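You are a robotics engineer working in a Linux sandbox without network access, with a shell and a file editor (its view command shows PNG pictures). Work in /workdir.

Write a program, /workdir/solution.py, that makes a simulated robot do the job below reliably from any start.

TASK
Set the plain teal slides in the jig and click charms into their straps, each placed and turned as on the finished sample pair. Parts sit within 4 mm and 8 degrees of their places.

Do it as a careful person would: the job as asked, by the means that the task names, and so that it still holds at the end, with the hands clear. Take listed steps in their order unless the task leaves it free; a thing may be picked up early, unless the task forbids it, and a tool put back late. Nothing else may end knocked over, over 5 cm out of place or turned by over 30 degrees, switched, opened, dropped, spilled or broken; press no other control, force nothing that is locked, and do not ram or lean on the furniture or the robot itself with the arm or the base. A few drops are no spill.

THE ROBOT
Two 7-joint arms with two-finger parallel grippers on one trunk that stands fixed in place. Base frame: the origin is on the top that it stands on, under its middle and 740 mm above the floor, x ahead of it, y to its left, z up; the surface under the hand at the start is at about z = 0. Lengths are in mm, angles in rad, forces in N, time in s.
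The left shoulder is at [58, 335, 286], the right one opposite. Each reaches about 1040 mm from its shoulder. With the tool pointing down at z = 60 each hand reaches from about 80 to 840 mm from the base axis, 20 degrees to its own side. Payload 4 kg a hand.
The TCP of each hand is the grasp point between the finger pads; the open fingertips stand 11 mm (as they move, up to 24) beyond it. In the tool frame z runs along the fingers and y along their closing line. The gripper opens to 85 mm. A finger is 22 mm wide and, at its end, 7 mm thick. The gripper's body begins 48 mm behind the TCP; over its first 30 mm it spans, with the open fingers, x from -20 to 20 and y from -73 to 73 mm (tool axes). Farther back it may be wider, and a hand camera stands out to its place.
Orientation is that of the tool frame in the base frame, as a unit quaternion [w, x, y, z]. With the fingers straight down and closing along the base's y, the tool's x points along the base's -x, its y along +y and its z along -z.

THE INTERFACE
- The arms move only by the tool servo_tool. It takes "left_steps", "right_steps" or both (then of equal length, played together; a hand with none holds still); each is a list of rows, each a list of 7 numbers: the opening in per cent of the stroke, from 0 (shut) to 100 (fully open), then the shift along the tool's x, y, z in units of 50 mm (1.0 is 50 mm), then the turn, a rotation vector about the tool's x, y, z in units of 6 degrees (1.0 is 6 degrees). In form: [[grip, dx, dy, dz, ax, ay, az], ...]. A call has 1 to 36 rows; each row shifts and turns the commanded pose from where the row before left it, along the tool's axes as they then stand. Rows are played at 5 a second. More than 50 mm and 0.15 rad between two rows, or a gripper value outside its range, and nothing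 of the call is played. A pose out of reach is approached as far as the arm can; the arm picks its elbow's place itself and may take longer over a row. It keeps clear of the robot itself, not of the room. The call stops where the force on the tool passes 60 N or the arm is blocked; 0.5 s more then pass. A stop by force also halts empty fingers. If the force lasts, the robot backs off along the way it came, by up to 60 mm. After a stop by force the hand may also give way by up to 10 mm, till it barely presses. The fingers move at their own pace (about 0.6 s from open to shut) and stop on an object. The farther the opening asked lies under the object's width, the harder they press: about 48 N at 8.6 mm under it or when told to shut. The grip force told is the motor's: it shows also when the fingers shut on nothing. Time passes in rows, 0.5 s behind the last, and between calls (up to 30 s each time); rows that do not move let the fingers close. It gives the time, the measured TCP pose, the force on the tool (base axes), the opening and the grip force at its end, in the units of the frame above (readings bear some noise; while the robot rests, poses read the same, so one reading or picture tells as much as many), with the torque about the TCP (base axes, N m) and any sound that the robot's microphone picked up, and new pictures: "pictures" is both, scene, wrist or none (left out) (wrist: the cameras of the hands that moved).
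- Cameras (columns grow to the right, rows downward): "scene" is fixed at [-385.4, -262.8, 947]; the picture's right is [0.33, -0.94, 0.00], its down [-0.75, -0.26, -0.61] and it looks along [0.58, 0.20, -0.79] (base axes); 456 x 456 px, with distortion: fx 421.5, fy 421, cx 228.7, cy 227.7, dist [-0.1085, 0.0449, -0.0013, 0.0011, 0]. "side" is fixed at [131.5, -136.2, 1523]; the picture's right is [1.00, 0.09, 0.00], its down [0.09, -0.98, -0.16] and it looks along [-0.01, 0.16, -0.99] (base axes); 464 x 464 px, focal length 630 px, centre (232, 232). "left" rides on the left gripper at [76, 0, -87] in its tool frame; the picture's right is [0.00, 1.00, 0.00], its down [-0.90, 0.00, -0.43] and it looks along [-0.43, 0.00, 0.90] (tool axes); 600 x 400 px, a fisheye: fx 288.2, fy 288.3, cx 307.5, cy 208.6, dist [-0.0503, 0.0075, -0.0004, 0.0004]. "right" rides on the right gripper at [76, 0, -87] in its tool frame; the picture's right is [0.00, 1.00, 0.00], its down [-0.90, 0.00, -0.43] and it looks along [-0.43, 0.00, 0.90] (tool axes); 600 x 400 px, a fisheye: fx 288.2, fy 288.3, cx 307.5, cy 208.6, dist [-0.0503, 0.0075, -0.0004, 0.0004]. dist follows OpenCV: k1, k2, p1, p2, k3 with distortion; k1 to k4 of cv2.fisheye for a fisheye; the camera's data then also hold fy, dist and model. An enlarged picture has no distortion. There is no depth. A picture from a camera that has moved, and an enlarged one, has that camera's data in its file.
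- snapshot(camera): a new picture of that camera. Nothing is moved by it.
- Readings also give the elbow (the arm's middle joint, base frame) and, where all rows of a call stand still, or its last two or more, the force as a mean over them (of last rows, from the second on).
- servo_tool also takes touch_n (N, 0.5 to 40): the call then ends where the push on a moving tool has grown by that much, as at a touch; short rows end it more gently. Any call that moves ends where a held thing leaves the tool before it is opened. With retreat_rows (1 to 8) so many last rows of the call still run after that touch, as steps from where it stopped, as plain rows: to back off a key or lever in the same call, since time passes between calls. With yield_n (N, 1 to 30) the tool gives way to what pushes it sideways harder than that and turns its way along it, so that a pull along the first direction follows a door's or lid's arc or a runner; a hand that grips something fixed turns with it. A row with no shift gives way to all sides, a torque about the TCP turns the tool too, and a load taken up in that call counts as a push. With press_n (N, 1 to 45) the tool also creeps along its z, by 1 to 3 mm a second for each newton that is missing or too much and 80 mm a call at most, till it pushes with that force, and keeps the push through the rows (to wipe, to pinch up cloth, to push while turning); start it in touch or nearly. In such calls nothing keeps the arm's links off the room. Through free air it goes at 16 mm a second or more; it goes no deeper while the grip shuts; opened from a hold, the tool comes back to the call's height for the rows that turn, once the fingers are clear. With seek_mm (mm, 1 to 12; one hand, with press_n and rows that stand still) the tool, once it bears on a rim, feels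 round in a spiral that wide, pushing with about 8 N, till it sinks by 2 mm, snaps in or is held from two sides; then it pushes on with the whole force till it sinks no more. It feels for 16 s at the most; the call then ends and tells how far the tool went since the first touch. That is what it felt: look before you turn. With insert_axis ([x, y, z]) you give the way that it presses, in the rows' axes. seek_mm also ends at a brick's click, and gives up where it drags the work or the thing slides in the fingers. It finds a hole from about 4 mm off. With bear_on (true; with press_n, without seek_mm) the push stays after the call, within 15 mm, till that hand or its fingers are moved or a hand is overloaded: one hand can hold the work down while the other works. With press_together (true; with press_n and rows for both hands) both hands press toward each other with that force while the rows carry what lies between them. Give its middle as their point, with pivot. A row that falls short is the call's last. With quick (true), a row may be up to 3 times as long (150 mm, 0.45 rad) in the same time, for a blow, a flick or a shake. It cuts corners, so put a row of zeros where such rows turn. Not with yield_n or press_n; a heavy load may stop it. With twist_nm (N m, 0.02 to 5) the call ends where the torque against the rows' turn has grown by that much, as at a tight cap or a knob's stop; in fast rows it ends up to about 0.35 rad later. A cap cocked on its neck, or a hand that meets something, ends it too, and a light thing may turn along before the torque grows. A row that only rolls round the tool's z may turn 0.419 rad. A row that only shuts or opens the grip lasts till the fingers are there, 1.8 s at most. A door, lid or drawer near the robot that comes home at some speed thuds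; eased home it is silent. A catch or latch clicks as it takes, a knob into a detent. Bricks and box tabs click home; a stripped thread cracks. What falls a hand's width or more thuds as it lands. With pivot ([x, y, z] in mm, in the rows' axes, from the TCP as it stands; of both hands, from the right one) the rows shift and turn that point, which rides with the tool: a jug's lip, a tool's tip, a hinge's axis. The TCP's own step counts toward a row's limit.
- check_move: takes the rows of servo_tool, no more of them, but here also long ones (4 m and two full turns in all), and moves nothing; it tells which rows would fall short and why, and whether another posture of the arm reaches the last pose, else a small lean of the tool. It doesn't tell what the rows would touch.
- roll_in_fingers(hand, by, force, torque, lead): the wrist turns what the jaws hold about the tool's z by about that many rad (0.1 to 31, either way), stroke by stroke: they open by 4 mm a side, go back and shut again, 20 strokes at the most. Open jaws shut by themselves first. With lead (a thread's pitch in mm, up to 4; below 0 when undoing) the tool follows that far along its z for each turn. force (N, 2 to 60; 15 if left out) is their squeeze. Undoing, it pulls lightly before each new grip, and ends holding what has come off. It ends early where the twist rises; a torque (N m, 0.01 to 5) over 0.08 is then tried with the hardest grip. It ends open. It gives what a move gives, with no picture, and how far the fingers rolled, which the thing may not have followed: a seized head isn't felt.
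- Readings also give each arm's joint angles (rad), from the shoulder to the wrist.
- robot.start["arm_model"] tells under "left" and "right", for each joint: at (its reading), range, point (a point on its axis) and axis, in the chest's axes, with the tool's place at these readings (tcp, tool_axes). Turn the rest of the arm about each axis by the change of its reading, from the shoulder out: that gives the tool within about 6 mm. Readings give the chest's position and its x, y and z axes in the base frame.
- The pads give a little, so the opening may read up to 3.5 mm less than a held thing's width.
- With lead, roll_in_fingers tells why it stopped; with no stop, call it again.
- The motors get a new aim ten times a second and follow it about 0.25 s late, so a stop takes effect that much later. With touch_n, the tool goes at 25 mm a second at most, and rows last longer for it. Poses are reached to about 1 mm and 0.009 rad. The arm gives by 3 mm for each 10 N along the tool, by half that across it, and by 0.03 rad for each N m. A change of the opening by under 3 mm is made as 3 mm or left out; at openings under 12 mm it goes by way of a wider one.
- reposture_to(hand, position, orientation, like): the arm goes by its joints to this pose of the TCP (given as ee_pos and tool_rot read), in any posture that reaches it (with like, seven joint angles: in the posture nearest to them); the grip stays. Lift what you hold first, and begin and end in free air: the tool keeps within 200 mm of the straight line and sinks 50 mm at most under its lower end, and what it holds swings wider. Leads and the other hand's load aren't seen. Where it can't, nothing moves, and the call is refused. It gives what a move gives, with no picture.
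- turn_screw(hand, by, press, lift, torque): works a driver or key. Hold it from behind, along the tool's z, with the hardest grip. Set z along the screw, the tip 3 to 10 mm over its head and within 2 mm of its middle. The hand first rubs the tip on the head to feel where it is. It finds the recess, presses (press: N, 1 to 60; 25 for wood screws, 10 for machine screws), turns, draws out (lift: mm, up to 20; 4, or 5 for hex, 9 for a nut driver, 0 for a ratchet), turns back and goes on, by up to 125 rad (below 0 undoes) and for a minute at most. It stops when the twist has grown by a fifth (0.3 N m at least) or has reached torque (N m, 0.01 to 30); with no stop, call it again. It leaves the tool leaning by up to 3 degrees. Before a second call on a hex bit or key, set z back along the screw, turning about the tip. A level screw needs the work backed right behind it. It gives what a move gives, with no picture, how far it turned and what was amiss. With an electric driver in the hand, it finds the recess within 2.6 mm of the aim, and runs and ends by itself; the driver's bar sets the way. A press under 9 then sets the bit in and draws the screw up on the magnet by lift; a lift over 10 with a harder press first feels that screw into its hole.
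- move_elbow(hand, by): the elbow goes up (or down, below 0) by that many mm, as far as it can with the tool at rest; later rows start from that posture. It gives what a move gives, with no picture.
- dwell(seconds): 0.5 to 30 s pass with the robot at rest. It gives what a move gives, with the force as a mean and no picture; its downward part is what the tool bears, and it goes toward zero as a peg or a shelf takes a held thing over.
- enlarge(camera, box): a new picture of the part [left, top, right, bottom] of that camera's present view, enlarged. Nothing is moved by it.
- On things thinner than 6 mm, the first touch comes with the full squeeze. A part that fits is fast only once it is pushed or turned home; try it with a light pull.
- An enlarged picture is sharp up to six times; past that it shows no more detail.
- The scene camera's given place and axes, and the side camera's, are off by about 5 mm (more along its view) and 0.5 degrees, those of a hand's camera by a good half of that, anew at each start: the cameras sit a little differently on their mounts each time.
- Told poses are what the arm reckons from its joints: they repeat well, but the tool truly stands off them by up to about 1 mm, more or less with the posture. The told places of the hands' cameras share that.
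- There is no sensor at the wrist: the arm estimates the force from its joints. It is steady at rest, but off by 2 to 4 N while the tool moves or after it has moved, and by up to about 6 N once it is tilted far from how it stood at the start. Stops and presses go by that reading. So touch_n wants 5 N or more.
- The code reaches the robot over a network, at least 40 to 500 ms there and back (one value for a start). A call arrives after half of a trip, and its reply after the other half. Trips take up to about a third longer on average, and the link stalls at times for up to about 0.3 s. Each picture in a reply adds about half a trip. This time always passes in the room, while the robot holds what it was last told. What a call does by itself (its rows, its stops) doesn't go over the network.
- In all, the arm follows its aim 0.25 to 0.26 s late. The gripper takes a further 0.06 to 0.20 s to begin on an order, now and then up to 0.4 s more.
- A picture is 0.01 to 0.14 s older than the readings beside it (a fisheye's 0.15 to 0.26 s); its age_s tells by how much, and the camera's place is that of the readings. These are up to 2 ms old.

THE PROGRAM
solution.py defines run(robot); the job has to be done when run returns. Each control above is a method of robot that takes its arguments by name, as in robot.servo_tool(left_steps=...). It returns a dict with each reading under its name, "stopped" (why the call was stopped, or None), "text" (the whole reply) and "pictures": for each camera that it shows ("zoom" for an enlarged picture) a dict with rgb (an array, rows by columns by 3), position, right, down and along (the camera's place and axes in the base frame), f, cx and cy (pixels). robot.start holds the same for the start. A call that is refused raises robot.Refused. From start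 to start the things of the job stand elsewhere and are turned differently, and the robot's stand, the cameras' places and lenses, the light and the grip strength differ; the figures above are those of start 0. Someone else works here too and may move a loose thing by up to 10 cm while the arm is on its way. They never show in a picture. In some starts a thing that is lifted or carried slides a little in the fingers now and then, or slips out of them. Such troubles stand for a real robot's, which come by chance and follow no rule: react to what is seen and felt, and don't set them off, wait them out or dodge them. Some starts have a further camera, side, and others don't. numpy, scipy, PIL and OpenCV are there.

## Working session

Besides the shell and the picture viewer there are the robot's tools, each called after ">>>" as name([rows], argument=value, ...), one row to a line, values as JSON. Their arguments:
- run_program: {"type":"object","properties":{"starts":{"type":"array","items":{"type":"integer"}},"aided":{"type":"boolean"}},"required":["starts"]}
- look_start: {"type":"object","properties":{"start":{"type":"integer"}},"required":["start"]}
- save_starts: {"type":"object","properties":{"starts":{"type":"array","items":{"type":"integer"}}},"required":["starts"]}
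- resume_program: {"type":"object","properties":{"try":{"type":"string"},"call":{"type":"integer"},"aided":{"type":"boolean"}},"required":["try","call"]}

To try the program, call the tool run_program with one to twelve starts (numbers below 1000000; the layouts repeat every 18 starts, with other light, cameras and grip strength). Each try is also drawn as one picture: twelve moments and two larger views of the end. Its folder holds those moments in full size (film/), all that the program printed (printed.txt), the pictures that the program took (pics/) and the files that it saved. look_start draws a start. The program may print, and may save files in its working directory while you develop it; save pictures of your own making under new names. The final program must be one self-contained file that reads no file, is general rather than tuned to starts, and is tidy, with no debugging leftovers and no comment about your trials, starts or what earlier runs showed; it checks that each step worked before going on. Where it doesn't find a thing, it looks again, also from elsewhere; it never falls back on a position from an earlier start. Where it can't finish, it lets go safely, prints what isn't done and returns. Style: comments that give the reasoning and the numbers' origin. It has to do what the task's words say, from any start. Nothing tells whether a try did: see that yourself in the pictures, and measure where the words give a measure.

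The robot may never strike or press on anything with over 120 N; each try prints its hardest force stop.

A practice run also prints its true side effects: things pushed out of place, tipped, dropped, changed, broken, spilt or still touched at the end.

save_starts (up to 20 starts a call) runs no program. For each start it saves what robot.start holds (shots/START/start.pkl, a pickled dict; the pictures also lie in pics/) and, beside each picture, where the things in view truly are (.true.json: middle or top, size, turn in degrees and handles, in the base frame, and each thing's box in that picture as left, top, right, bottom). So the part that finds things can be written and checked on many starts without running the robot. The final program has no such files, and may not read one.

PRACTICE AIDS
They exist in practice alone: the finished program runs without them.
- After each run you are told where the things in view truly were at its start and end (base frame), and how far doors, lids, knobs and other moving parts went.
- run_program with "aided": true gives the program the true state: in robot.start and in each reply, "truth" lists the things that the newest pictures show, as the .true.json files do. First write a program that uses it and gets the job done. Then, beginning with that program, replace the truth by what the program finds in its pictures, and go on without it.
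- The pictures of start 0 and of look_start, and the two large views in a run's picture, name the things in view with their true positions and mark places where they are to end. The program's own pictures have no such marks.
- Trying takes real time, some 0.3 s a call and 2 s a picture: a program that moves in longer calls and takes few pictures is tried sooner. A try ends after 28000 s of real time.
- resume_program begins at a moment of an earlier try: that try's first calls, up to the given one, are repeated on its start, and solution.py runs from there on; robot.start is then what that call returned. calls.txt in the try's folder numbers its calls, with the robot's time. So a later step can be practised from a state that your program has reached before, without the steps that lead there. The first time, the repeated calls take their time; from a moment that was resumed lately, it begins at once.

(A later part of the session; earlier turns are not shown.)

```bash
cd /workdir; sed -n 290,560p dev/p4_motion.py
```

```text
    def distance(self, points):
        return gripper_distance(points, self.gap)

    def distance_to(self, points, far=60.0):
        balls = self.arm.links(self.q[None])[0]
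        return np.minimum(super().distance_to(points, far), (cdist(points, balls[:, :3]) - balls[:, 3]).min(1))

    # ---- trying a move on the model

    def clearance(self, poses, without=()):
        """Room round the hand and its load at each of these poses."""
        balls = gripper_skin(round(self.gap))
        if self.load and self.load not in without:
            balls = np.vstack([balls, at_height(carry(self.grasp, self.load.skin), 0)])
        return self.room.clearance(carry_balls(poses, balls), (self, self.load, *without))

    def arm_clearance(self, postures, without=()):
        return self.room.clearance(self.arm.links(postures), (self, *self.stand, self.load, *without))

    def postures(self, goals, without=()):
        """For each goal the arm's posture, and its slack; that is -1 if the arm has no room."""
        q, slack = self.arm.posture(goals)
        return q, np.where(self.arm_clearance(q, without) > 10, slack, -1)

    def rows(self, path):
        """A path as rows for servo_tool: steps from the commanded pose, in the tool's own axes."""
        poses = np.concatenate([[self.aim], path])
        steps = inv(poses[:-1]) @ poses[1:]
        return np.column_stack([np.full(len(path), 100 * self.opening / STROKE),
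                                pos(steps) / 50, deg(rotvec(rot(steps))) / 6]).tolist()

    def foresee(self, path):
        """The postures on a path, as far as the arm can follow it clear of the room."""
        postures = self.arm.follow(self.q, path)
        room = self.arm_clearance(postures)
        return postures[1:np.argmax(np.r_[room < min(0, room[0] - 1), True])]

    def allowed(self, path):
        """Whether the robot itself finds nothing against a path."""
        rows = self.rows(path[::-(len(path) // 36 + 1)][::-1])
        return "fall short" not in self.link.call("check_move", **{f"{self.name}_steps": rows})["text"]

    def routes(self, goal, posture):
        """Paths to a pose on which the hand and its load stay clear, the lowest first.

        The tool turns as it would if the joints went evenly to the given posture, so that none
        of them is asked to pass its limit.  Near either end it may follow its own axis.
        """
        start, s = self.aim, np.linspace(0, 1, 21)[:, None]
        swing = self.arm.forward(self.q + s * (posture - self.q))[0]
        swing[0], swing[-1] = start, goal
        margin = min(12, self.clearance(np.array([start, goal])).min() - 1)
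        for back, floor in product((0, 70), (0, 60, 90, 130, 180, 260, 340)):
            ends = swing @ shift(0, 0, -back)
            for places in (pos(ends[0]) + s * (pos(ends[-1]) - pos(ends[0])), pos(ends)):
                if 0 < floor < places[:, 2].min():
                    continue
                lifted = pose_of(rot(swing), np.maximum(places, (-np.inf, -np.inf, floor)))
                poses = np.concatenate([[start, ends[0]], lifted, [ends[-1], goal]])
                if self.clearance(spaced(poses, 20, 0.1)).min() > margin:
                    yield spaced(poses, 40, 0.125)

    def leg(self, goal):
        """A whole path to a pose, or else the part of one that gets the joints nearest; or None."""
        parts, (posture,) = [], self.arm.posture(goal[None], self.q[4] / 2)[0]
        for path in self.routes(goal, posture):
            postures = self.foresee(path)
            if len(postures) == len(path) and self.allowed(path):
                return path
            if n := len(postures) * 2 // 3:
                parts.append((norm(postures[n - 1] - posture), path[:n]))
        for left, part in sorted(parts, key=lambda item: item[0])[:4]:
            if left < norm(self.q - posture) - 0.15 and self.allowed(part):
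                return part
        return None

    # ---- moving

    def play(self, path, rest=0, **options):
        """Takes the tool through poses, one per row, and returns why it stopped, if it did.

        Rows count from the commanded pose, which isn't told.  The tool comes to rest about half
        a millimetre beside it, differently each time, so one reading corrects it only in part.
        """
        rows, moves = self.rows([*path, *[path[-1]] * rest]), not np.allclose(path[-1], self.aim)
        for first in range(0, len(rows), 36):
            steps = {f"{self.name}_steps": rows[first:first + 36]}
            stopped = self.link.call("servo_tool", **steps, **options)["stopped"]
            if stopped:
                break
        if stopped or "press_n" in options or (moves and self.error(path[-1]) > 3):
            self.aim = self.pose
        elif moves:
            self.aim = between(path[-1], self.pose, 0.3)
        if self.load:
            self.load.pose = self.pose @ self.grasp
            if self.gap < 2 or ("the held thing left" in str(stopped) and not self.holding):
                self.load = None
                raise Trouble(f"something slipped out of the {self.name} hand")
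        return stopped

    def error(self, goal):
        """How far off a pose the tool is, in mm; a turn counts as at 50 mm from its axis."""
        off = inv(goal) @ self.pose
        return max(norm(pos(off)), 50 * norm(rotvec(rot(off))))

    def go_straight(self, goal, step=20.0):
        """A short move through free air."""
        stopped = self.play(straight(self.aim, goal, step), rest=1)
        if stopped or self.error(goal) > 5:
            raise Trouble(f"the {self.name} hand fell short ({stopped})")

    def feel_to(self, goal):
        """A slow move that ends at a touch; returns how far short of the goal that was.

        8 N is twice the error of the force reading on the move.
        """
        self.play(straight(self.aim, goal, 3), rest=1, touch_n=8)
        return self.error(goal)

    def set_opening(self, opening):
        """Foam that gives between the fingers can end the call early; then it is repeated."""
        self.opening = float(np.clip(opening, 0, STROKE))
        if self.play(self.aim[None], rest=3):
            self.play(self.aim[None], rest=3)

    def let_go(self):
        self.load = None
        self.set_opening(max(self.width, self.gap) + SPARE)

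    def raise_elbow(self):
        """Turning the tool makes the elbow drift aside; this brings it back on top."""
        top = self.arm.posture(self.pose[None])[0]
        drop = np.diff(self.arm.joints(np.vstack([self.q, top]))[:, 1, 2])[0]
        if drop > 8 and self.arm_clearance(top)[0] > 0:
            self.link.call("move_elbow", hand=self.name, by=float(drop))
            self.aim = self.pose

    def head_for(self, goal):
        """Goes to a pose, in several legs if the elbow would drift into something; False if stuck."""
        for _ in range(4):
            if (path := self.leg(goal)) is None:
                break
            stopped = self.play(path, rest=1)
            if stopped or self.error(path[-1]) > 6:
                raise Trouble(f"the {self.name} hand did not get there ({stopped})")
            self.raise_elbow()
            if np.allclose(path[-1], goal, atol=0.01):
                return True
        return False

    def travel(self, goal):
        """Goes to a pose in free air; if need be, by way of an easy posture over the table."""
        (posture,), (slack,) = self.arm.posture(goal[None])
        if slack < 0.035 or self.arm_clearance(posture[None])[0] < 5:
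            note("unreachable", pos(goal), goal[:3, 2], posture, slack, self.arm_clearance(posture[None]))
            raise NoWay(f"the {self.name} hand can't reach a pose")
        if self.head_for(goal):
            return
        halfway = (self.q + posture) / 2
        for bends, roll in product([(np.clip(halfway[0], 0.2, 0.9), 0.4, 0, 1.8, 0, 0.95),      # low, on the way
                                    (np.clip(self.q[0], 0.2, 1.3), 0.25, 0, 1.3, 0, 1.55)],     # high, on the spot
                                   np.clip([self.q[6], halfway[6], posture[6]], -2.3, 2.3)):
            easy = np.array([(*bends, roll)])
            tool = self.arm.forward(easy)[0]
            if min(self.clearance(tool), self.arm_clearance(easy)) > 10:
                if self.head_for(tool[0]) and self.head_for(goal):
                    return
        raise NoWay(f"the {self.name} hand finds no way")

    @property
    def parked(self):
        return norm(pos(self.pose) - pos(self.arm.forward(self.berths)[0][0])) < 20

    def unwind(self, posture):
        """An arm may start with its shoulder turned over, which only a move by the joints undoes."""
        way = np.linspace(self.q, posture, 20)
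        tools = self.arm.forward(way)[0]
        if min(self.clearance(tools).min(), self.arm_clearance(way).min()) > 5:
            self.link.call("reposture_to", hand=self.name, position=pos(tools[-1]).tolist(), like=posture.tolist(),
                           orientation=np.roll(Rotation.from_matrix(rot(tools[-1])).as_quat(), 1).tolist())
            self.aim = self.pose

    def park(self):
        cost = np.abs(self.berths[:, 6] - self.q[6]) + 0.9 * np.abs(self.berths[:, 6])
        for posture in self.berths[np.argsort(cost)[:4]]:
            with suppress(Trouble):
                if self.q[1] < 0:
                    self.unwind(posture)
                if not self.parked:
                    self.travel(self.arm.forward(posture[None])[0][0])

    # ---- seeing

    def enlarge(self, point, radius):
        """An enlarged picture of a ball that is given in the tool frame."""
        local = carry(inv(self.mount), point[None])[0]
        angle = np.arctan2(norm(local[:2]), local[2])
        bent = angle * np.polyval([*self.lens["dist"][::-1], 1], angle ** 2)
        centre = unit(local[:2]) * bent * self.lens["f"] + (self.lens["cx"], self.lens["cy"])
        half = max(8, self.lens["f"] * np.arctan(radius / norm(local)))
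        size = np.array(self.lens["rgb"].shape[1::-1])
        box = np.r_[np.clip(centre - half, 0, size - 16), np.clip(centre + half, 16, size)]
        return self.link.call("enlarge", camera=self.name,
                              box=[int(x) for x in box])["pictures"]["zoom"]

    def look(self, point, radius):
        picture = self.enlarge(carry(inv(self.pose), point[None])[0], radius)
        return View(picture, camera_pose(picture) @ self.mount_error)

    def viewpoints(self, point, radius, distance, others=()):
        """Tool poses that show a ball from that distance, the handiest first.

        They look from at least 27 degrees beside the other views, and keep the hand above whatever
        has not been found yet.  The fingers begin 14 degrees
        under the picture's middle, and the picture ends 36 degrees above it.
        """
        half = deg(np.arctan(radius / distance))
        offs = rad([-10] if half > 15 else [half - 31, -8, 16 - half])
        rays = turn(EX, -offs) @ EZ @ rot(self.mount).T
        leans = [np.eye(3)] + [turn((*axis, 0), rad(lean)) for lean in (20, 40) for axis in circle(1, n=8)]
        yaws = turn(EZ, yaw_of(self.pose @ pose_of(DOWN)) + np.arange(12) * np.pi / 6)
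        R = np.repeat((np.array(leans)[:, None] @ yaws @ DOWN).reshape(-1, 3, 3), len(rays), 0)
        sight = (R @ np.resize(rays, (len(R), 3))[..., None])[..., 0]
        poses = pose_of(R, point - sight * distance - R @ pos(self.mount))
        q, slack = self.postures(poses)
        cost = np.where(slack > 0.2, 0.5 * np.abs(q - self.q).sum(1) + 3 * np.arccos(-sight[:, 2]), np.inf)
        cost[carry(poses, gripper_boxes(STROKE)[:, 1])[..., 2].min(1) < Room.OTHER_WORK] = np.inf
        for view in others:
            cost[sight @ unit(point - view.eye) > np.cos(rad(27))] = np.inf
        for i in np.argsort(cost)[:np.isfinite(cost).sum()]:
            line = point - sight[i] * np.arange(radius + 20, distance, 12.0)[:, None]
            skin = carry_balls(poses[i], gripper_skin(STROKE))
            if (self.room.distance(line, (self,)).min() > 12 and self.clearance(poses[i]) > 13
                    and skin[:, 2].min() > Room.OTHER_WORK):
                yield poses[i]

    def inspect(self, point, radius, distance, others=()):
        """Goes where a ball can be seen, and takes an enlarged picture of it."""
        if self.opening < STROKE and not self.load:
            self.set_opening(STROKE)
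        for farther in (1, 1.35):
            for pose in islice(self.viewpoints(point, radius, distance * farther, others), 3):
                with suppress(Trouble):
                    self.travel(pose)
                    return self.look(point, radius)
        raise Trouble(f"the {self.name} hand finds no place to look from")

    def calibrate(self):
        """Finds where the camera really sits; at their stop the pads' distance is known best."""
        if self.gap < STROKE - 1:
            self.set_opening(STROKE)
        picture = self.enlarge(np.array([5, 0, -6.0]), 56)
        error, share = mount_error(View(picture, inv(self.pose) @ camera_pose(picture)), STROKE)
        if share > 0.85:
            self.mount_error = error
        return share > 0.85
```

```bash
cd /workdir; cat dev/p6_survey.py
```

```text
# ---------------------------------------------------------------------------------------------
# Finding things.  Colour and size suggest a place; a close look then has to confirm it.
# ---------------------------------------------------------------------------------------------

FINE, COARSE = 2, 4     # mm a cell, on the maps for charms and for larger things


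def colour(hue=(-60, 300), saturation=(0, 1), brightness=(0.3, 9)):
    """A test for a range of colours, as View.hsv gives them."""
    return lambda *hsv: np.all([(low <= c) & (c <= high) for c, (low, high)
                                in zip(hsv, (hue, saturation, brightness))], 0)


TABLE = colour(saturation=(0, 0.25), brightness=(0.55, 9))


def flower_like(hue, saturation, brightness):
    """A flower has just the table's colour.  Its yellow eye tells it best; else the shadow round it."""
    def around(image, radius):
        return np.array([np.roll(image, by, (0, 1)) for by in np.round(circle(radius / FINE, n=12)).astype(int)])

    white = TABLE(hue, saturation, brightness)
    eye = colour((20, 55), (0.5, 1), (0.45, 9))(hue, saturation, brightness) & (around(white, 7.5).mean(0) > 0.9)
    shadow = around(cv2.erode(brightness, np.ones((3, 3))), 12)
    depth = np.minimum(np.median(around(brightness, 6), 0) - np.sort(shadow, 0)[-3],
                       np.median(around(brightness, 20) - shadow, 0))
    shaded = np.clip(depth / 0.15, 0, 0.85) * (cv2.blur(np.float32(saturation < 0.25), (7, 7)) > 0.9)
    return cv2.dilate(np.maximum(eye, shaded * (around(white, 6).mean(0) > 0.9)), np.ones((5, 5)))


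# How a thing looks from above: the colour, size and height of what stands out, the score that
# it usually gets, and how far that part is at least from any other thing.
Cue = namedtuple("Cue", "name test size z usual room")
CUES = {cue.name: cue for cue in (
    Cue("jig", colour((25, 46), (0.22, 0.56)), (244, 240), Jig.TOP, 0.75, 40),
    Cue("rack", colour(saturation=(0, 0.3), brightness=(0.22, 0.6)), (256, 110), Rack.TOP, 0.9, 40),
    Cue("slide", colour((150, 200), (0.28, 1)), (216, 84), 30, 0.65, 25),
    Cue("sign", colour((-25, 15), (0.15, 1), (0.4, 9)), (124, 24), 68, 0.58, 40),
    Cue("heart", colour((-12, 9), (0.58, 1), (0.42, 9)), (16, 16), 10, 0.55, 3),
    Cue("flower", flower_like, (10, 10), 12, 1.0, 3),
    Cue("star", colour((36, 60), (0.56, 1)), (16, 16), 10, 0.4, 3),
    Cue("fish", colour((10, 29), (0.58, 1)), (14, 14), 10, 0.7, 3))}


@lru_cache(maxsize=None)
def matches(view, cue):
    """Rows [x, y, z, yaw, score], the best first.

    The score is the share of the cue's colour inside its size, less the share round it.
    """
    cell = FINE if cue.name in SHAPES else COARSE
    xs, ys = np.arange(-100, 900, cell), np.arange(-900, 900, cell)
    places = at_height(grid(xs, ys), cue.z)
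    mask = cue.test(*view.hsv(places.reshape(len(xs), -1, 3))).astype(np.float32)
    half = np.array(cue.size) / 2
    n = int((norm(half) + 12) / cell)
    offsets = grid(*[np.arange(-n, n + 1) * cell] * 2)
    yaws, scores = rad(np.arange(0, 180, 6) if cell == COARSE else [0]), []
    for yaw in yaws:
        d = box_distance(offsets @ turn(EZ, yaw)[:2, :2], -half, half).reshape(2 * n + 1, -1)
        inside, around = d <= 0, (d > 3) & (d < 12)
        scores.append(cv2.filter2D(mask, -1, inside / inside.sum() - around / around.sum()).ravel())
    rows = np.column_stack([places, yaws[np.argmax(scores, 0)], np.max(scores, 0) / cue.usual])
    rows = rows[rows[:, 4] > 0.25]
    return rows[np.argsort(-rows[:, 4])[:3000]]


# A close view may show no table to measure colours against, so these ranges allow for a cast.
BODIES = {"heart": colour((-18, 10), (0.45, 1), (0, 1)), "flower": colour(saturation=(0, 0.4), brightness=(0, 1)),
          "star": colour((33, 64), (0.45, 1), (0, 1)), "fish": colour((10, 33), (0.45, 1), (0, 1))}
EYE = colour((20, 62), (0.4, 1), (0, 1))


def coloured(shape, pose, view):
    """Whether a view shows a charm's colour inside its outline, and a flower's eye on its face."""
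    def share(test, points):
        return test(*view.hsv(carry(pose, points)[None], white=255)).mean()

    facing = unit(view.eye - pos(pose)) @ pose[:3, 2] > 0.3
    if shape.name == "flower" and facing and share(EYE, shape.face(0.2)) < 0.5:
        return False
    return share(BODIES[shape.name], shape.face(0.75) - MIDDLE) > 0.5


class Missing(Trouble):
    """A thing was looked for everywhere in vain."""


class Survey:
    """Looks for things with the hand cameras, and enters them in the room."""

    # Looks that together cover what the hands can reach; each shows 400 mm of the table.
    TILES = at_height(grid((110, 400, 690), np.arange(-600, 601, 300)), 0)

    def __init__(self, room, hands):
        self.room, self.hands = room, hands
        self.bases = []     # things that a charm may lie on; the jig comes first
        self.start_afresh()

    def start_afresh(self):
        """Once a thing has moved, the old pictures mislead."""
        self.views, self.refuted, self.tiles = [], {}, {}
        matches.cache_clear()

    def make_way(self, hand):
        for other in self.hands:
            if other is not hand and not other.load:
                other.park()

    def look(self, point, radius, distance, count=1, others=()):
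        """Pictures of a ball from as many directions, by the hand that has it easier."""
        def effort(hand):
            return abs(norm((point - hand.arm.shoulder)[:2]) - 400) + 120 * hand.parked

        for hand in sorted(self.hands, key=effort):
            with suppress(Trouble):
                self.make_way(hand)
                views = []
                for _ in range(count):
                    views.append(hand.inspect(point, radius, distance, [*others, *views]))
                return views
        raise Trouble("neither hand can look at a place")

    def scan(self, point, radius, distance, others=()):
        """A wide look that is kept for the search.  It also shows where the table is bare."""
        view, = self.look(point, radius, distance, others=others)
        self.views.append(view)
        self.room.set_free(TABLE(*view.hsv(Room.CELLS)))
        return view

    def unexplained(self, view, cue, rows):
        """The matches that no known thing accounts for, and their lines of sight from the top down."""
        sight = (view.eye - rows[:, :3]) / (view.eye[2] - cue.z)
        rays = rows[:, None, :3] + sight[:, None] * (np.arange(100, 9, -5) - cue.z)[:, None]
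        bases = self.bases if cue.name in SHAPES else self.bases[:1] if cue.name == "slide" else ()
        free = self.room.distance(rays, (*self.hands, *bases)).min(1) > cue.room if len(rows) else []
        return rows[free], rays[free]

    def suggest(self, cue, least, near, reach):
        """The best match in any view that is still open, as a point and a yaw; or None."""
        best, score = None, least
        for view in self.views:
            rows = matches(view, cue)
            rows = rows[(rows[:, 4] > score) & (norm(rows[:, :2] - near[:2]) < reach)]
            for point in self.refuted.setdefault(cue, []):
                rows = rows[norm(rows[:, :2] - point[:2]) > max(14, cue.size[0] / 2)]
            rows, rays = self.unexplained(view, cue, rows)
            if len(rows):
                point, (yaw, score) = rows[0, :3], rows[0, 3:]
                for base in self.bases if cue.name in SHAPES else ():   # it may lie on one of these
                    if (d := base.distance_to(rays[0])).min() < 1:
                        point = max(point, rays[0, np.argmax(d < 7)], key=lambda p: p[2])
                best = point, yaw
        return best

    def find(self, name, confirm, near):
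        """Looks about until confirm(point, yaw) accepts a suggestion, and returns what that gives.

        It takes the nearest tiles one by one, less choosy with each, and then the first of them
        again from other directions.
        """
        cue, order = CUES[name], np.argsort(norm(self.TILES - near))
        for step, tile in enumerate([*order[:9], *order[:4], None]):
            for _ in range(2 if step < 3 else 1):
                if spot := self.suggest(cue, max(0.35, 0.75 - 0.08 * step), near, 470 + 20 * step):
                    with suppress(Trouble):
                        return confirm(*spot)
                    self.refuted[cue].append(spot[0])
            if step == 8:
                self.refuted[cue] = []
            taken = self.tiles.setdefault(tile, [])
            if tile is not None and len(taken) <= step // 9:
                with suppress(Trouble):
                    taken.append(self.scan(self.TILES[tile], 200, 450, taken))
        raise Missing(f"no {name} is to be seen")

    def closer(self, name, point, others=()):
        """A close look at a large thing, and the best match in it."""
        cue = CUES[name]
        radius = max(140, norm(np.array(cue.size)) / 2 + 25)
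        view = self.scan(point, radius, 2.2 * radius, others)
        rows = matches(view, cue)
        rows, _ = self.unexplained(view, cue, rows[norm(rows[:, :2] - point[:2]) < cue.size[0] / 2])
        if not len(rows):
            raise Trouble(f"no {name} there")
        return view, rows[0]

    def fit_flat(self, name, edges, point, others=()):
        """The poses in which a large thing may stand there, on the table or on the jig."""
        view, match = self.closer(name, point, others)
        on_jig = name == "slide" and self.bases[0].distance_to(match[None, :3] * (1, 1, 0)) < 1
        return view, search_flat(edges, view, match[:3], Jig.TOP if on_jig else 0)

    def jig_at(self, point, _):
        """Other work has a jig too, but this one's rims are white."""
        jig = Jig(np.eye(4))
        view, ((jig.pose, share), *_) = self.fit_flat("jig", jig.edges, point)
        _, saturation, brightness = view.hsv(carry(jig.pose, np.array(jig.rims(-jig.RIM_WIDTH / 2))))
        if share < 0.6 or np.median(saturation) > 0.25 or np.median(brightness) < 0.55:
            raise Trouble("not the jig")
        self.bases.append(jig)
        return self.room.add(jig)

    def rack_at(self, point, _):
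        rack = Rack(np.eye(4))
        view, ((rack.pose, share), *_) = self.fit_flat("rack", rack.edges, point)
        if share < 0.5 or not view.shows(carry(rack.pose, rack.edges()[:, :3])).all():
            raise Trouble("not the rack")
        heads = carry(rack.pose, rack.HOLES + HEAD * EZ)[:, None] + at_height(circle(6), 0)
        _, saturation, brightness = view.hsv(heads)
        rack.taken = np.mean((saturation > 0.35) | (brightness > 0.75), 1) > 0.4
        self.bases.append(rack)
        return self.room.add(rack)

    def slide_at(self, point, _):
        """A slide is known by the word on its heel; a finished one has charms over its holes."""
        views = []
        for _ in range(2):      # a steep look may hide the word behind the strap or the lip
            view, fits = self.fit_flat("slide", Slide(np.eye(4)).edges, point, views)
            views.append(view)
            for pose, _ in fits:
                if side := Slide(pose).read_foot(view):
                    heads = carry(pose, HOLES + HEAD * EZ)[:, None] + at_height(circle(6), 0)
                    return self.room.add(Slide(pose, side, CUES["slide"].test(*view.hsv(heads)).mean() < 0.4))
        raise Trouble("not a slide")

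    def sign_at(self, point, _):
        """Colour gives the red word's place, and its direction to about 10 degrees."""
        views = []
        for _ in range(2):      # one look may only graze the card
            view, match = self.closer("sign", point, views)
            views.append(view)
            yaws = match[3] + rad(grid((-90, 90), np.arange(-12, 13, 2)).sum(1))
            sign = max(map(Sign, flat_pose(*match[:2], 0, yaws)), key=lambda sign: sign.read(view))
            note("sign", pos(sign.pose), deg(yaw_of(sign.pose)), sign.read(view))
            if sign.read(view) > 0.55:
                return self.room.add(sign)
        raise Trouble("not the sign")

    def settle(self, shape, pose, views):
        """Moves a charm along the views until it rests on something; also gives how unlikely that is.

        Two views tell its distance to about 2.5 mm.  The table's height is known to 0.5 mm, and
        the other things to 1.5 mm; a peg may be in one of their holes.
        """
        steps = np.arange(-5, 5.1, 0.5)
        poses = moved(pose, np.outer(steps, unit(sum(view.eye - pos(pose) for view in views))))
        skin = carry(poses, shape.skin)
        table, things = skin[..., 2].min(1) / 0.5, self.room.distance(skin, self.hands) / 1.5
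        sunk = np.minimum(table, things[:, shape.skin[:, 2] >= 0].min(1)).clip(max=0)
        afloat = np.minimum(table, things.min(1)).clip(min=0)
        cost = sunk ** 2 + afloat ** 2 + (steps / 2.5) ** 2
        cost[self.room.distance(carry(poses, MIDDLE[None]), self.hands)[:, 0] < 2] = np.inf     # known already
        return poses[np.argmin(cost)], cost.min()

    def charm_at(self, shape, point, _):
        """Two close views give a charm's pose.

        Colour puts its middle up to 12 mm off.  By chance, up to half of the edges find a match.
        """
        views, best, score = self.look(point, 32, 225, 2), None, 0.0
        for centre in point + at_height([(0, 0), *circle(9, n=5)], 0):
            for pose, share in search_charm(shape, views, centre):
                if share > max(0.55, score) and all(coloured(shape, pose, view) for view in views):
                    pose, cost = self.settle(shape, pose, views)
                    if cost < 6 and share - 0.03 * cost > score:
                        best, score = pose, share - 0.03 * cost
            if score > 0.9:     # seen edge-on, even a wrong turn may fit nearly this well
                break
        note("charm", shape.name, point, round(score, 2), *(() if best is None else (pos(best), best[:3, 2])))
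        if best is None:
            raise Trouble(f"no {shape.name} there")
        return self.room.add(Charm(shape, best))

    def look_at_strap(self, slide):
        return self.look(carry(slide.pose, HOLES).mean(0), 46, 200, 2)

    def read_sample(self, sample):
        """For each hole: the charm's shape, and its pose on the slide."""
        views, charms = self.look_at_strap(sample), []
        for point in carry(sample.pose, HOLES + MIDDLE + MAT * EZ):
            share, charm = max(((share, Charm(shape, pose)) for shape in SHAPES.values()
                                for pose, share in search_charm(shape, views, point, upright=True)),
                               key=lambda fit: fit[0])
            note("sample", charm, round(share, 2), pos(charm.pose), deg(yaw_of(charm.pose)).round(1))
            if share < 0.5:
                raise Trouble("a charm on the sample can't be made out")
            charms.append(charm)
        # The row of its charms tells the slide's turn better than its outline does.
        places = np.array([pos(self.room.add(charm).pose) for charm in charms])
        (xx, xy), (yx, yy) = (HOLES - HOLES.mean(0)).T[:2] @ places[:, :2]
        yaw = np.arctan2(xy - yx, xx + yy)
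        return [(charm.shape, flat_pose(*hole, yaw_of(charm.pose) - yaw)) for charm, hole in zip(charms, HOLES)]
```

```bash
cd /workdir; cat dev/p7_plan.py dev/d_dev.py
```

```text
# ---------------------------------------------------------------------------------------------
# Planning how to hold a charm
# ---------------------------------------------------------------------------------------------

LIFT = 30.0         # things are lifted straight up by this much, which frees a peg and clears a rim
FLIPS = np.array([np.eye(4), flat_pose(0, 0, 0, np.pi)])    # the camera on either side

# A way to move a thing: the tool's pose in the thing's frame, the thing's width there and how much
# less the fingers may shut to, and the thing's poses on the way.
Hold = namedtuple("Hold", "score hand pose width give places")


@lru_cache(maxsize=None)
def finger_skin(width):
    """Balls of no size on the space that the fingers sweep when they close on that width."""
    boxes = gripper_boxes(width)[:4] + np.array([[[0, 0, 0], [0, SPARE / 2, 0]],
                                                 [[0, -SPARE / 2, 0], [0, 0, 0]]] * 2)
    return at_height(np.vstack([box_skin(*box, 4.5) for box in boxes]), 0)


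class Grip:
    """One way of taking a charm, with all the places that the pads may have on it.

    R is the tool's attitude in the charm's frame.  contacts are the lines that the pads touch,
    each that long.  margin tells for each pose how far it may be off: 2 mm of every line must be
    well inside the pad, whose tip is rounded over its last millimetre.
    """

    PLACES = grid(np.arange(-10.0, 11), np.arange(0.0, 13))     # across the pad, and from its tip

    def __init__(self, R, width, contacts, length, flaw=0.0, give=3.5):
        centre = contacts.mean((0, 1))
        across, depth = self.PLACES.T[:, :, None, None]
        x, _, z = np.moveaxis((contacts - centre) @ R, -1, 0)
        inside = np.minimum(PAD_HALF - np.abs(x + across), depth - z - 1)
        self.margin = np.clip(inside / 2.5, 0, 1).mean(-1).min(-1) * length - 2
        offsets = np.column_stack([self.PLACES[:, 0], 0 * self.margin, fingertip(width) - self.PLACES[:, 1]])
        self.poses = pose_of(R, centre - offsets @ R.T)
        self.R, self.width, self.flaw, self.give = R, width, flaw, give


def rolled(closing, rolls):
    """Tool attitudes that close along a line in the head's plane; roll 0 faces the charm."""
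    return turn(closing, rad(rolls)) @ np.column_stack([np.cross(closing, -EZ), closing, -EZ])


def head_grips(shape, most_roll):
    for angle, half in shape.grips.items():
        closing, across = turn(EZ, rad(angle)).T[:2]
        u, v = shape.rim @ closing[:2], shape.rim @ across[:2]
        touched = min((v[u > u.max() - 0.1], v[u < u.min() + 0.1]), key=np.ptp)
        centre = closing * (u.max() + u.min()) / 2 + across * (touched.max() + touched.min()) / 2
        contacts = np.array([np.linspace(0, HEAD * EZ, 12) + centre + s * half * across for s in (-1, 1)])
        for R in rolled(closing, np.arange(-most_roll, most_roll + 1, 15)):
            yield Grip(R, np.ptp(u), contacts, HEAD, flaw=0.5 * (half == 0))


def peg_grips(pose):
    """Grips that leave the head free for the other hand; one closing line is level."""
    level = unit(np.cross(rot(pose)[2], EZ) + 1e-3 * EX)
    contacts = np.linspace(0, (2 - PEG) * EZ, 12)[None]
    for closing in turn(EZ, rad(np.arange(0, 180, 15))) @ level:
        for R in rolled(closing, [90, 105, 120, 135, 150, -90, -105, -120, -135, -150]):
            grip = Grip(R, 2 * PEG_RADIUS, contacts, PEG - 1.5)
            pads = grid(*gripper_boxes(grip.width)[0].T)
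            grip.margin = np.minimum(grip.margin, -carry(grip.poses, pads)[..., 2].max(1))
            yield grip


def pinches(charm):
    """Grips from above on whatever sticks out, good enough to carry a charm out of a corner.

    The farther the two touched points are out of line, the more it will turn as the pads shut.
    """
    for R in rot(charm.pose).T @ turn(EZ, rad(np.arange(0, 180, 10))) @ DOWN:
        across, closing, down = R.T
        u = (charm.skin - MIDDLE) @ closing
        skew = np.cross(charm.skin[u > u.max() - 0.4].mean(0) - charm.skin[u < u.min() + 0.4].mean(0), closing)
        contacts = MIDDLE + closing * (u.max() + u.min()) / 2 + circle(4, n=12) @ np.array([across, down])
        for lean in turn(closing, rad([0, 20, -20, 40, -40])):
            yield Grip(lean @ R, np.ptp(u), contacts[None], 5, flaw=norm(skew) / 8, give=np.ptp(u) - 4)


class Planner:
    """Finds holds that leave room for the fingers and that an arm can reach."""

    LEAST = 0.5     # mm of margin: the tool comes to rest about this far off its aim
    AMPLE = 2.0     # more margin than this gains nothing

    def __init__(self, room, hands):
        self.room, self.hands = room, hands
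        self.rng, self.whim = np.random.default_rng(0), 0.0    # after a failure, choices vary

    def margins(self, grip, place, margin, without):
        """The margins that are left when the charm is at that place."""
        left = np.full(len(margin), -1.0)
        kept = np.flatnonzero(margin > self.LEAST)
        if (rot(place) @ grip.R)[2, 2] < -0.6:      # leaning farther, the hand meets the table
            skin = finger_skin(round(grip.width))
            for balls in (skin[skin[:, 2] == skin[:, 2].max()][::5], skin):     # few points first
                if len(kept):
                    free = self.room.clearance(carry_balls(place @ grip.poses[kept], balls), without, self.AMPLE)
                    kept, free = kept[free > self.LEAST], free[free > self.LEAST]
            if len(kept):
                left[kept] = np.minimum(margin[kept], free)
        return left

    def holds(self, charm, grips, *stops):
        """Holds that suit one of the places at each stop, the best first."""
        without, found = (charm, *self.hands), []
        for grip in grips:
            ways = [(grip.margin, ())]
            for stop in stops:
                ways = [(self.margins(grip, place, margin, without), (*places, place))
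                        for margin, places in ways for place in stop]
                ways = [way for way in ways if way[0].max() > self.LEAST]
            for (margin, places), flip in product(ways, FLIPS):
                i = np.argmax(np.minimum(margin, self.AMPLE) + 0.1 * grip.margin
                              - 0.02 * np.abs(grip.PLACES[:, 0]))
                score = min(margin[i], self.AMPLE) - grip.flaw
                found.append(Hold(score, None, grip.poses[i] @ flip, grip.width, grip.give, places))
        return self.feasible(found, charm)

    def feasible(self, found, thing):
        """Those holds that have room and are in reach, each with its hand; the best first."""
        roomy, ways_in, holds = [], [], []
        for hold in found:
            tools = np.array(hold.places) @ hold.pose
            way_in = np.concatenate([tools, tools @ shift(0, 0, -thing.STANDOFF)])
            skin = carry_balls(way_in, gripper_skin(round(hold.width + SPARE)))
            if self.room.clearance(skin, (thing, *self.hands), 1.0).min() > 0:
                lean = np.arccos(np.clip(-tools[:, 2, 2], -1, 1)).sum()
                roomy.append(hold._replace(score=hold.score - 0.7 * lean))
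                ways_in.append(np.concatenate([way_in, moved(tools, LIFT * EZ)]))
        for hand in self.hands if roomy else ():
            q, slack = hand.postures(np.concatenate(ways_in), self.hands)
            q, slack = q.reshape(len(roomy), -1, 7), slack.reshape(len(roomy), -1).min(1)
            cost = (2.5 * np.maximum(0.4 - slack, 0) + 0.02 * np.abs(q[:, 0] - hand.q).sum(1)
                    + 0.03 * np.ptp(q, axis=1).sum(1) + self.whim * self.rng.random(len(roomy)))
            holds += [hold._replace(score=hold.score - c, hand=hand)
                      for hold, c, free in zip(roomy, cost, slack) if free > 0.08]
        return sorted(holds, key=lambda hold: -hold.score)

    def slide_holds(self, slide, places, bare):
        """A bare slide is taken by the strap's two edges, near its middle and clear of the rims.

        That would squeeze the charms, so with these it is taken across the sole behind the strap.
        """
        if bare:
            leans = from_rotvec(rad(grid(np.arange(-35, 36, 7), (0, -8, 8), [0]))) @ turn(EZ, np.pi / 2)
            point, width = (np.mean(STRAP_ENDS), 0, STRAP_TOP - 2), STROKE - SPARE
        else:
            leans = from_rotvec(rad(grid((0, -8, 8), np.arange(-40, 11, 10), [0])))
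            point, width = (-45, slide.side, Slide.LIP + 1), 70
        grips = (pose_of(leans @ DOWN, point)[:, None] @ FLIPS).reshape(-1, 4, 4)
        return self.feasible([Hold(0, None, grip, width, width - 40, places) for grip in grips], slide)

    def meeting(self, charm, give, take):
        """A pose of the charm at which two hands can hold it at once, or None.

        The hands lean evenly from both sides.  A hold on the thin peg is the least sure one, so
        they meet near the charm and low over the table, where a drop does no harm.
        """
        skins = [gripper_skin(round(hold.width + SPARE)) for hold in (give, take)]
        way_in = inv(give.pose) @ take.pose @ shift(0, 0, 1) @ pose_of(p=np.outer((0, 0.5, 1), -charm.STANDOFF * EZ))
        points = carry(way_in, skins[1][:, :3]).reshape(-1, 3)
        if np.min(gripper_distance(points, give.width + SPARE) - 3 * np.tile(skins[1][:, 3], 3)) < 0.5:
            return None
        down = unit(give.pose[:3, 2] + take.pose[:3, 2])
        upright = turn(np.cross(down, -EZ) + 1e-6 * EX, np.arccos(-down[2]))
        spots = grid(np.arange(200, 560, 80), np.arange(-480, 481, 80), (60, 110))
        below = self.room.clearance(at_height(spots * (1, 1, 0) + 70 * EZ, 0)[:, None], (charm, *self.hands), 50.0)
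        spots = spots[below > 45]
        poses = pose_of((turn(EZ, np.arange(12) * np.pi / 6) @ upright)[:, None], spots).reshape(-1, 4, 4)
        cost = pos(poses)[:, 2] / 100 + norm(pos(poses) - pos(charm.pose)) / 250
        cost, links = cost + self.whim * self.rng.random(len(poses)), []
        for hold in (give, take):
            q, slack = hold.hand.arm.posture(poses @ hold.pose)
            cost += np.where(slack > 0.15, 2 * np.maximum(0.6 - slack, 0), np.inf)
            cost += 4 * np.maximum(q[:, 0] - 1.1, 0)    # swung farther across, an arm gets hemmed in
            links.append(hold.hand.arm.links(q))
        a, b = links[0][:, :, None], links[1][:, None]
        cost[(norm(a[..., :3] - b[..., :3]) - a[..., 3] - b[..., 3]).min((1, 2)) < 60] = np.inf
        for i in np.argsort(cost)[:min(40, np.isfinite(cost).sum())]:
            if all(self.room.clearance(carry_balls(poses[i] @ hold.pose, skin), (charm, *self.hands)) > 15
                   and self.room.clearance(arm[i], (charm, *hold.hand.stand, *self.hands)) > 15
                   for hold, skin, arm in zip((give, take), skins, links)):
                return poses[i]
        return None

    def handover(self, charm, goals):
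        """One hand's hold on the peg, the other's on the head, and where they meet; or None."""
        gives = self.holds(charm, peg_grips(charm.pose), [charm.pose])
        takes = self.holds(charm, head_grips(charm.shape, 0), goals) if gives else []
        pairs = [(give, take) for give in gives for take in takes if give.hand is not take.hand]
        for give, take in sorted(pairs, key=lambda pair: -pair[0].score - pair[1].score)[:60]:
            meeting = self.meeting(charm, give, take)
            if meeting is not None:
                return give, take, meeting
        return None


# ---- dev only
import pickle, time, traceback, os
np.set_printoptions(precision=1, suppress=True, linewidth=200)
LIMIT = 2200
DEV = dict(link=None, n=0, calls=0, t0=time.time(), views=[])
def note(*a):
    print('%4d %5.0f' % (DEV['calls'], DEV['link'].state['clock'] if DEV['link'] else 0), *[getattr(x, 'name', type(x).__name__) if isinstance(x, Solid) else x for x in [round(float(y), 2) if isinstance(y, float) else y for y in a]], flush=True)
def keep(view, e, pose):
    DEV['views'].append(dict(call=DEV['calls'], rgb=cv2.imencode('.jpg', np.clip(view.rgb, 0, 255).astype(np.uint8), [1, 93])[1], f=view.f, c=view.centre, cam=view.pose, e=e, pose=pose))
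_call = Link.call
def call(self, control, **k):
    DEV['link'] = self; DEV['calls'] += 1
    if self.state['clock'] > LIMIT: raise RuntimeError('dev time limit')
    r = _call(self, control, **k)
    if r.get('truth') and control == 'enlarge': DEV['truth'] = r['truth']
    h = [l for l in r['text'].split('\n') if 'heard' in l]
    if r.get('stopped') and 'as was asked' not in str(r['stopped']) or h: note('  >', control, r.get('stopped'), h)
    return r
Link.call = call
_look = Hand.look
def look(self, point, radius):
    v = _look(self, point, radius); keep(v, None, point); return v
Hand.look = look
_inspect = Hand.inspect
def inspect(self, point, radius, distance, others=()):
    try: v = _inspect(self, point, radius, distance, others)
    except Trouble as t: note('inspect failed', self.name, point, round(radius), t); raise
    if radius > 60: note('inspect', self.name, point, round(radius))
    return v
Hand.inspect = inspect
_search_flat = search_flat
def search_flat(edges, view, centre, z):
    f = _search_flat(edges, view, centre, z); note('flat', pos(f[0][0]), deg(yaw_of(f[0][0])).round(1), [round(float(s), 2) for _, s in f]); return f
def truth(*words):
    for t in DEV.get('truth', []):
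        if all(w in t['name'] for w in words): note('    truth', t['name'], t['centre'], t.get('yaw'), t.get('tilt'))
_misfit = Job.misfit
def misfit(self, slide):
    try: return _misfit(self, slide)
    finally: truth('plain', Slide.FEET[slide.side].lower())
Job.misfit = misfit
_confirm = Job.confirm
def confirm(self, hand, thing):
    try: return _confirm(self, hand, thing)
    except Trouble:
        note('    thought', pos(thing.pose)); truth(thing.name.split()[0]); raise
Job.confirm = confirm
_run = run
def run(robot):
    try: _run(robot)
    except Exception: traceback.print_exc(); print(traceback.format_exc())
    finally:
        note('real', round(time.time() - DEV['t0']), 'cpu', round(time.process_time()))
        pickle.dump(DEV['views'], open('views.pkl', 'wb'))
```

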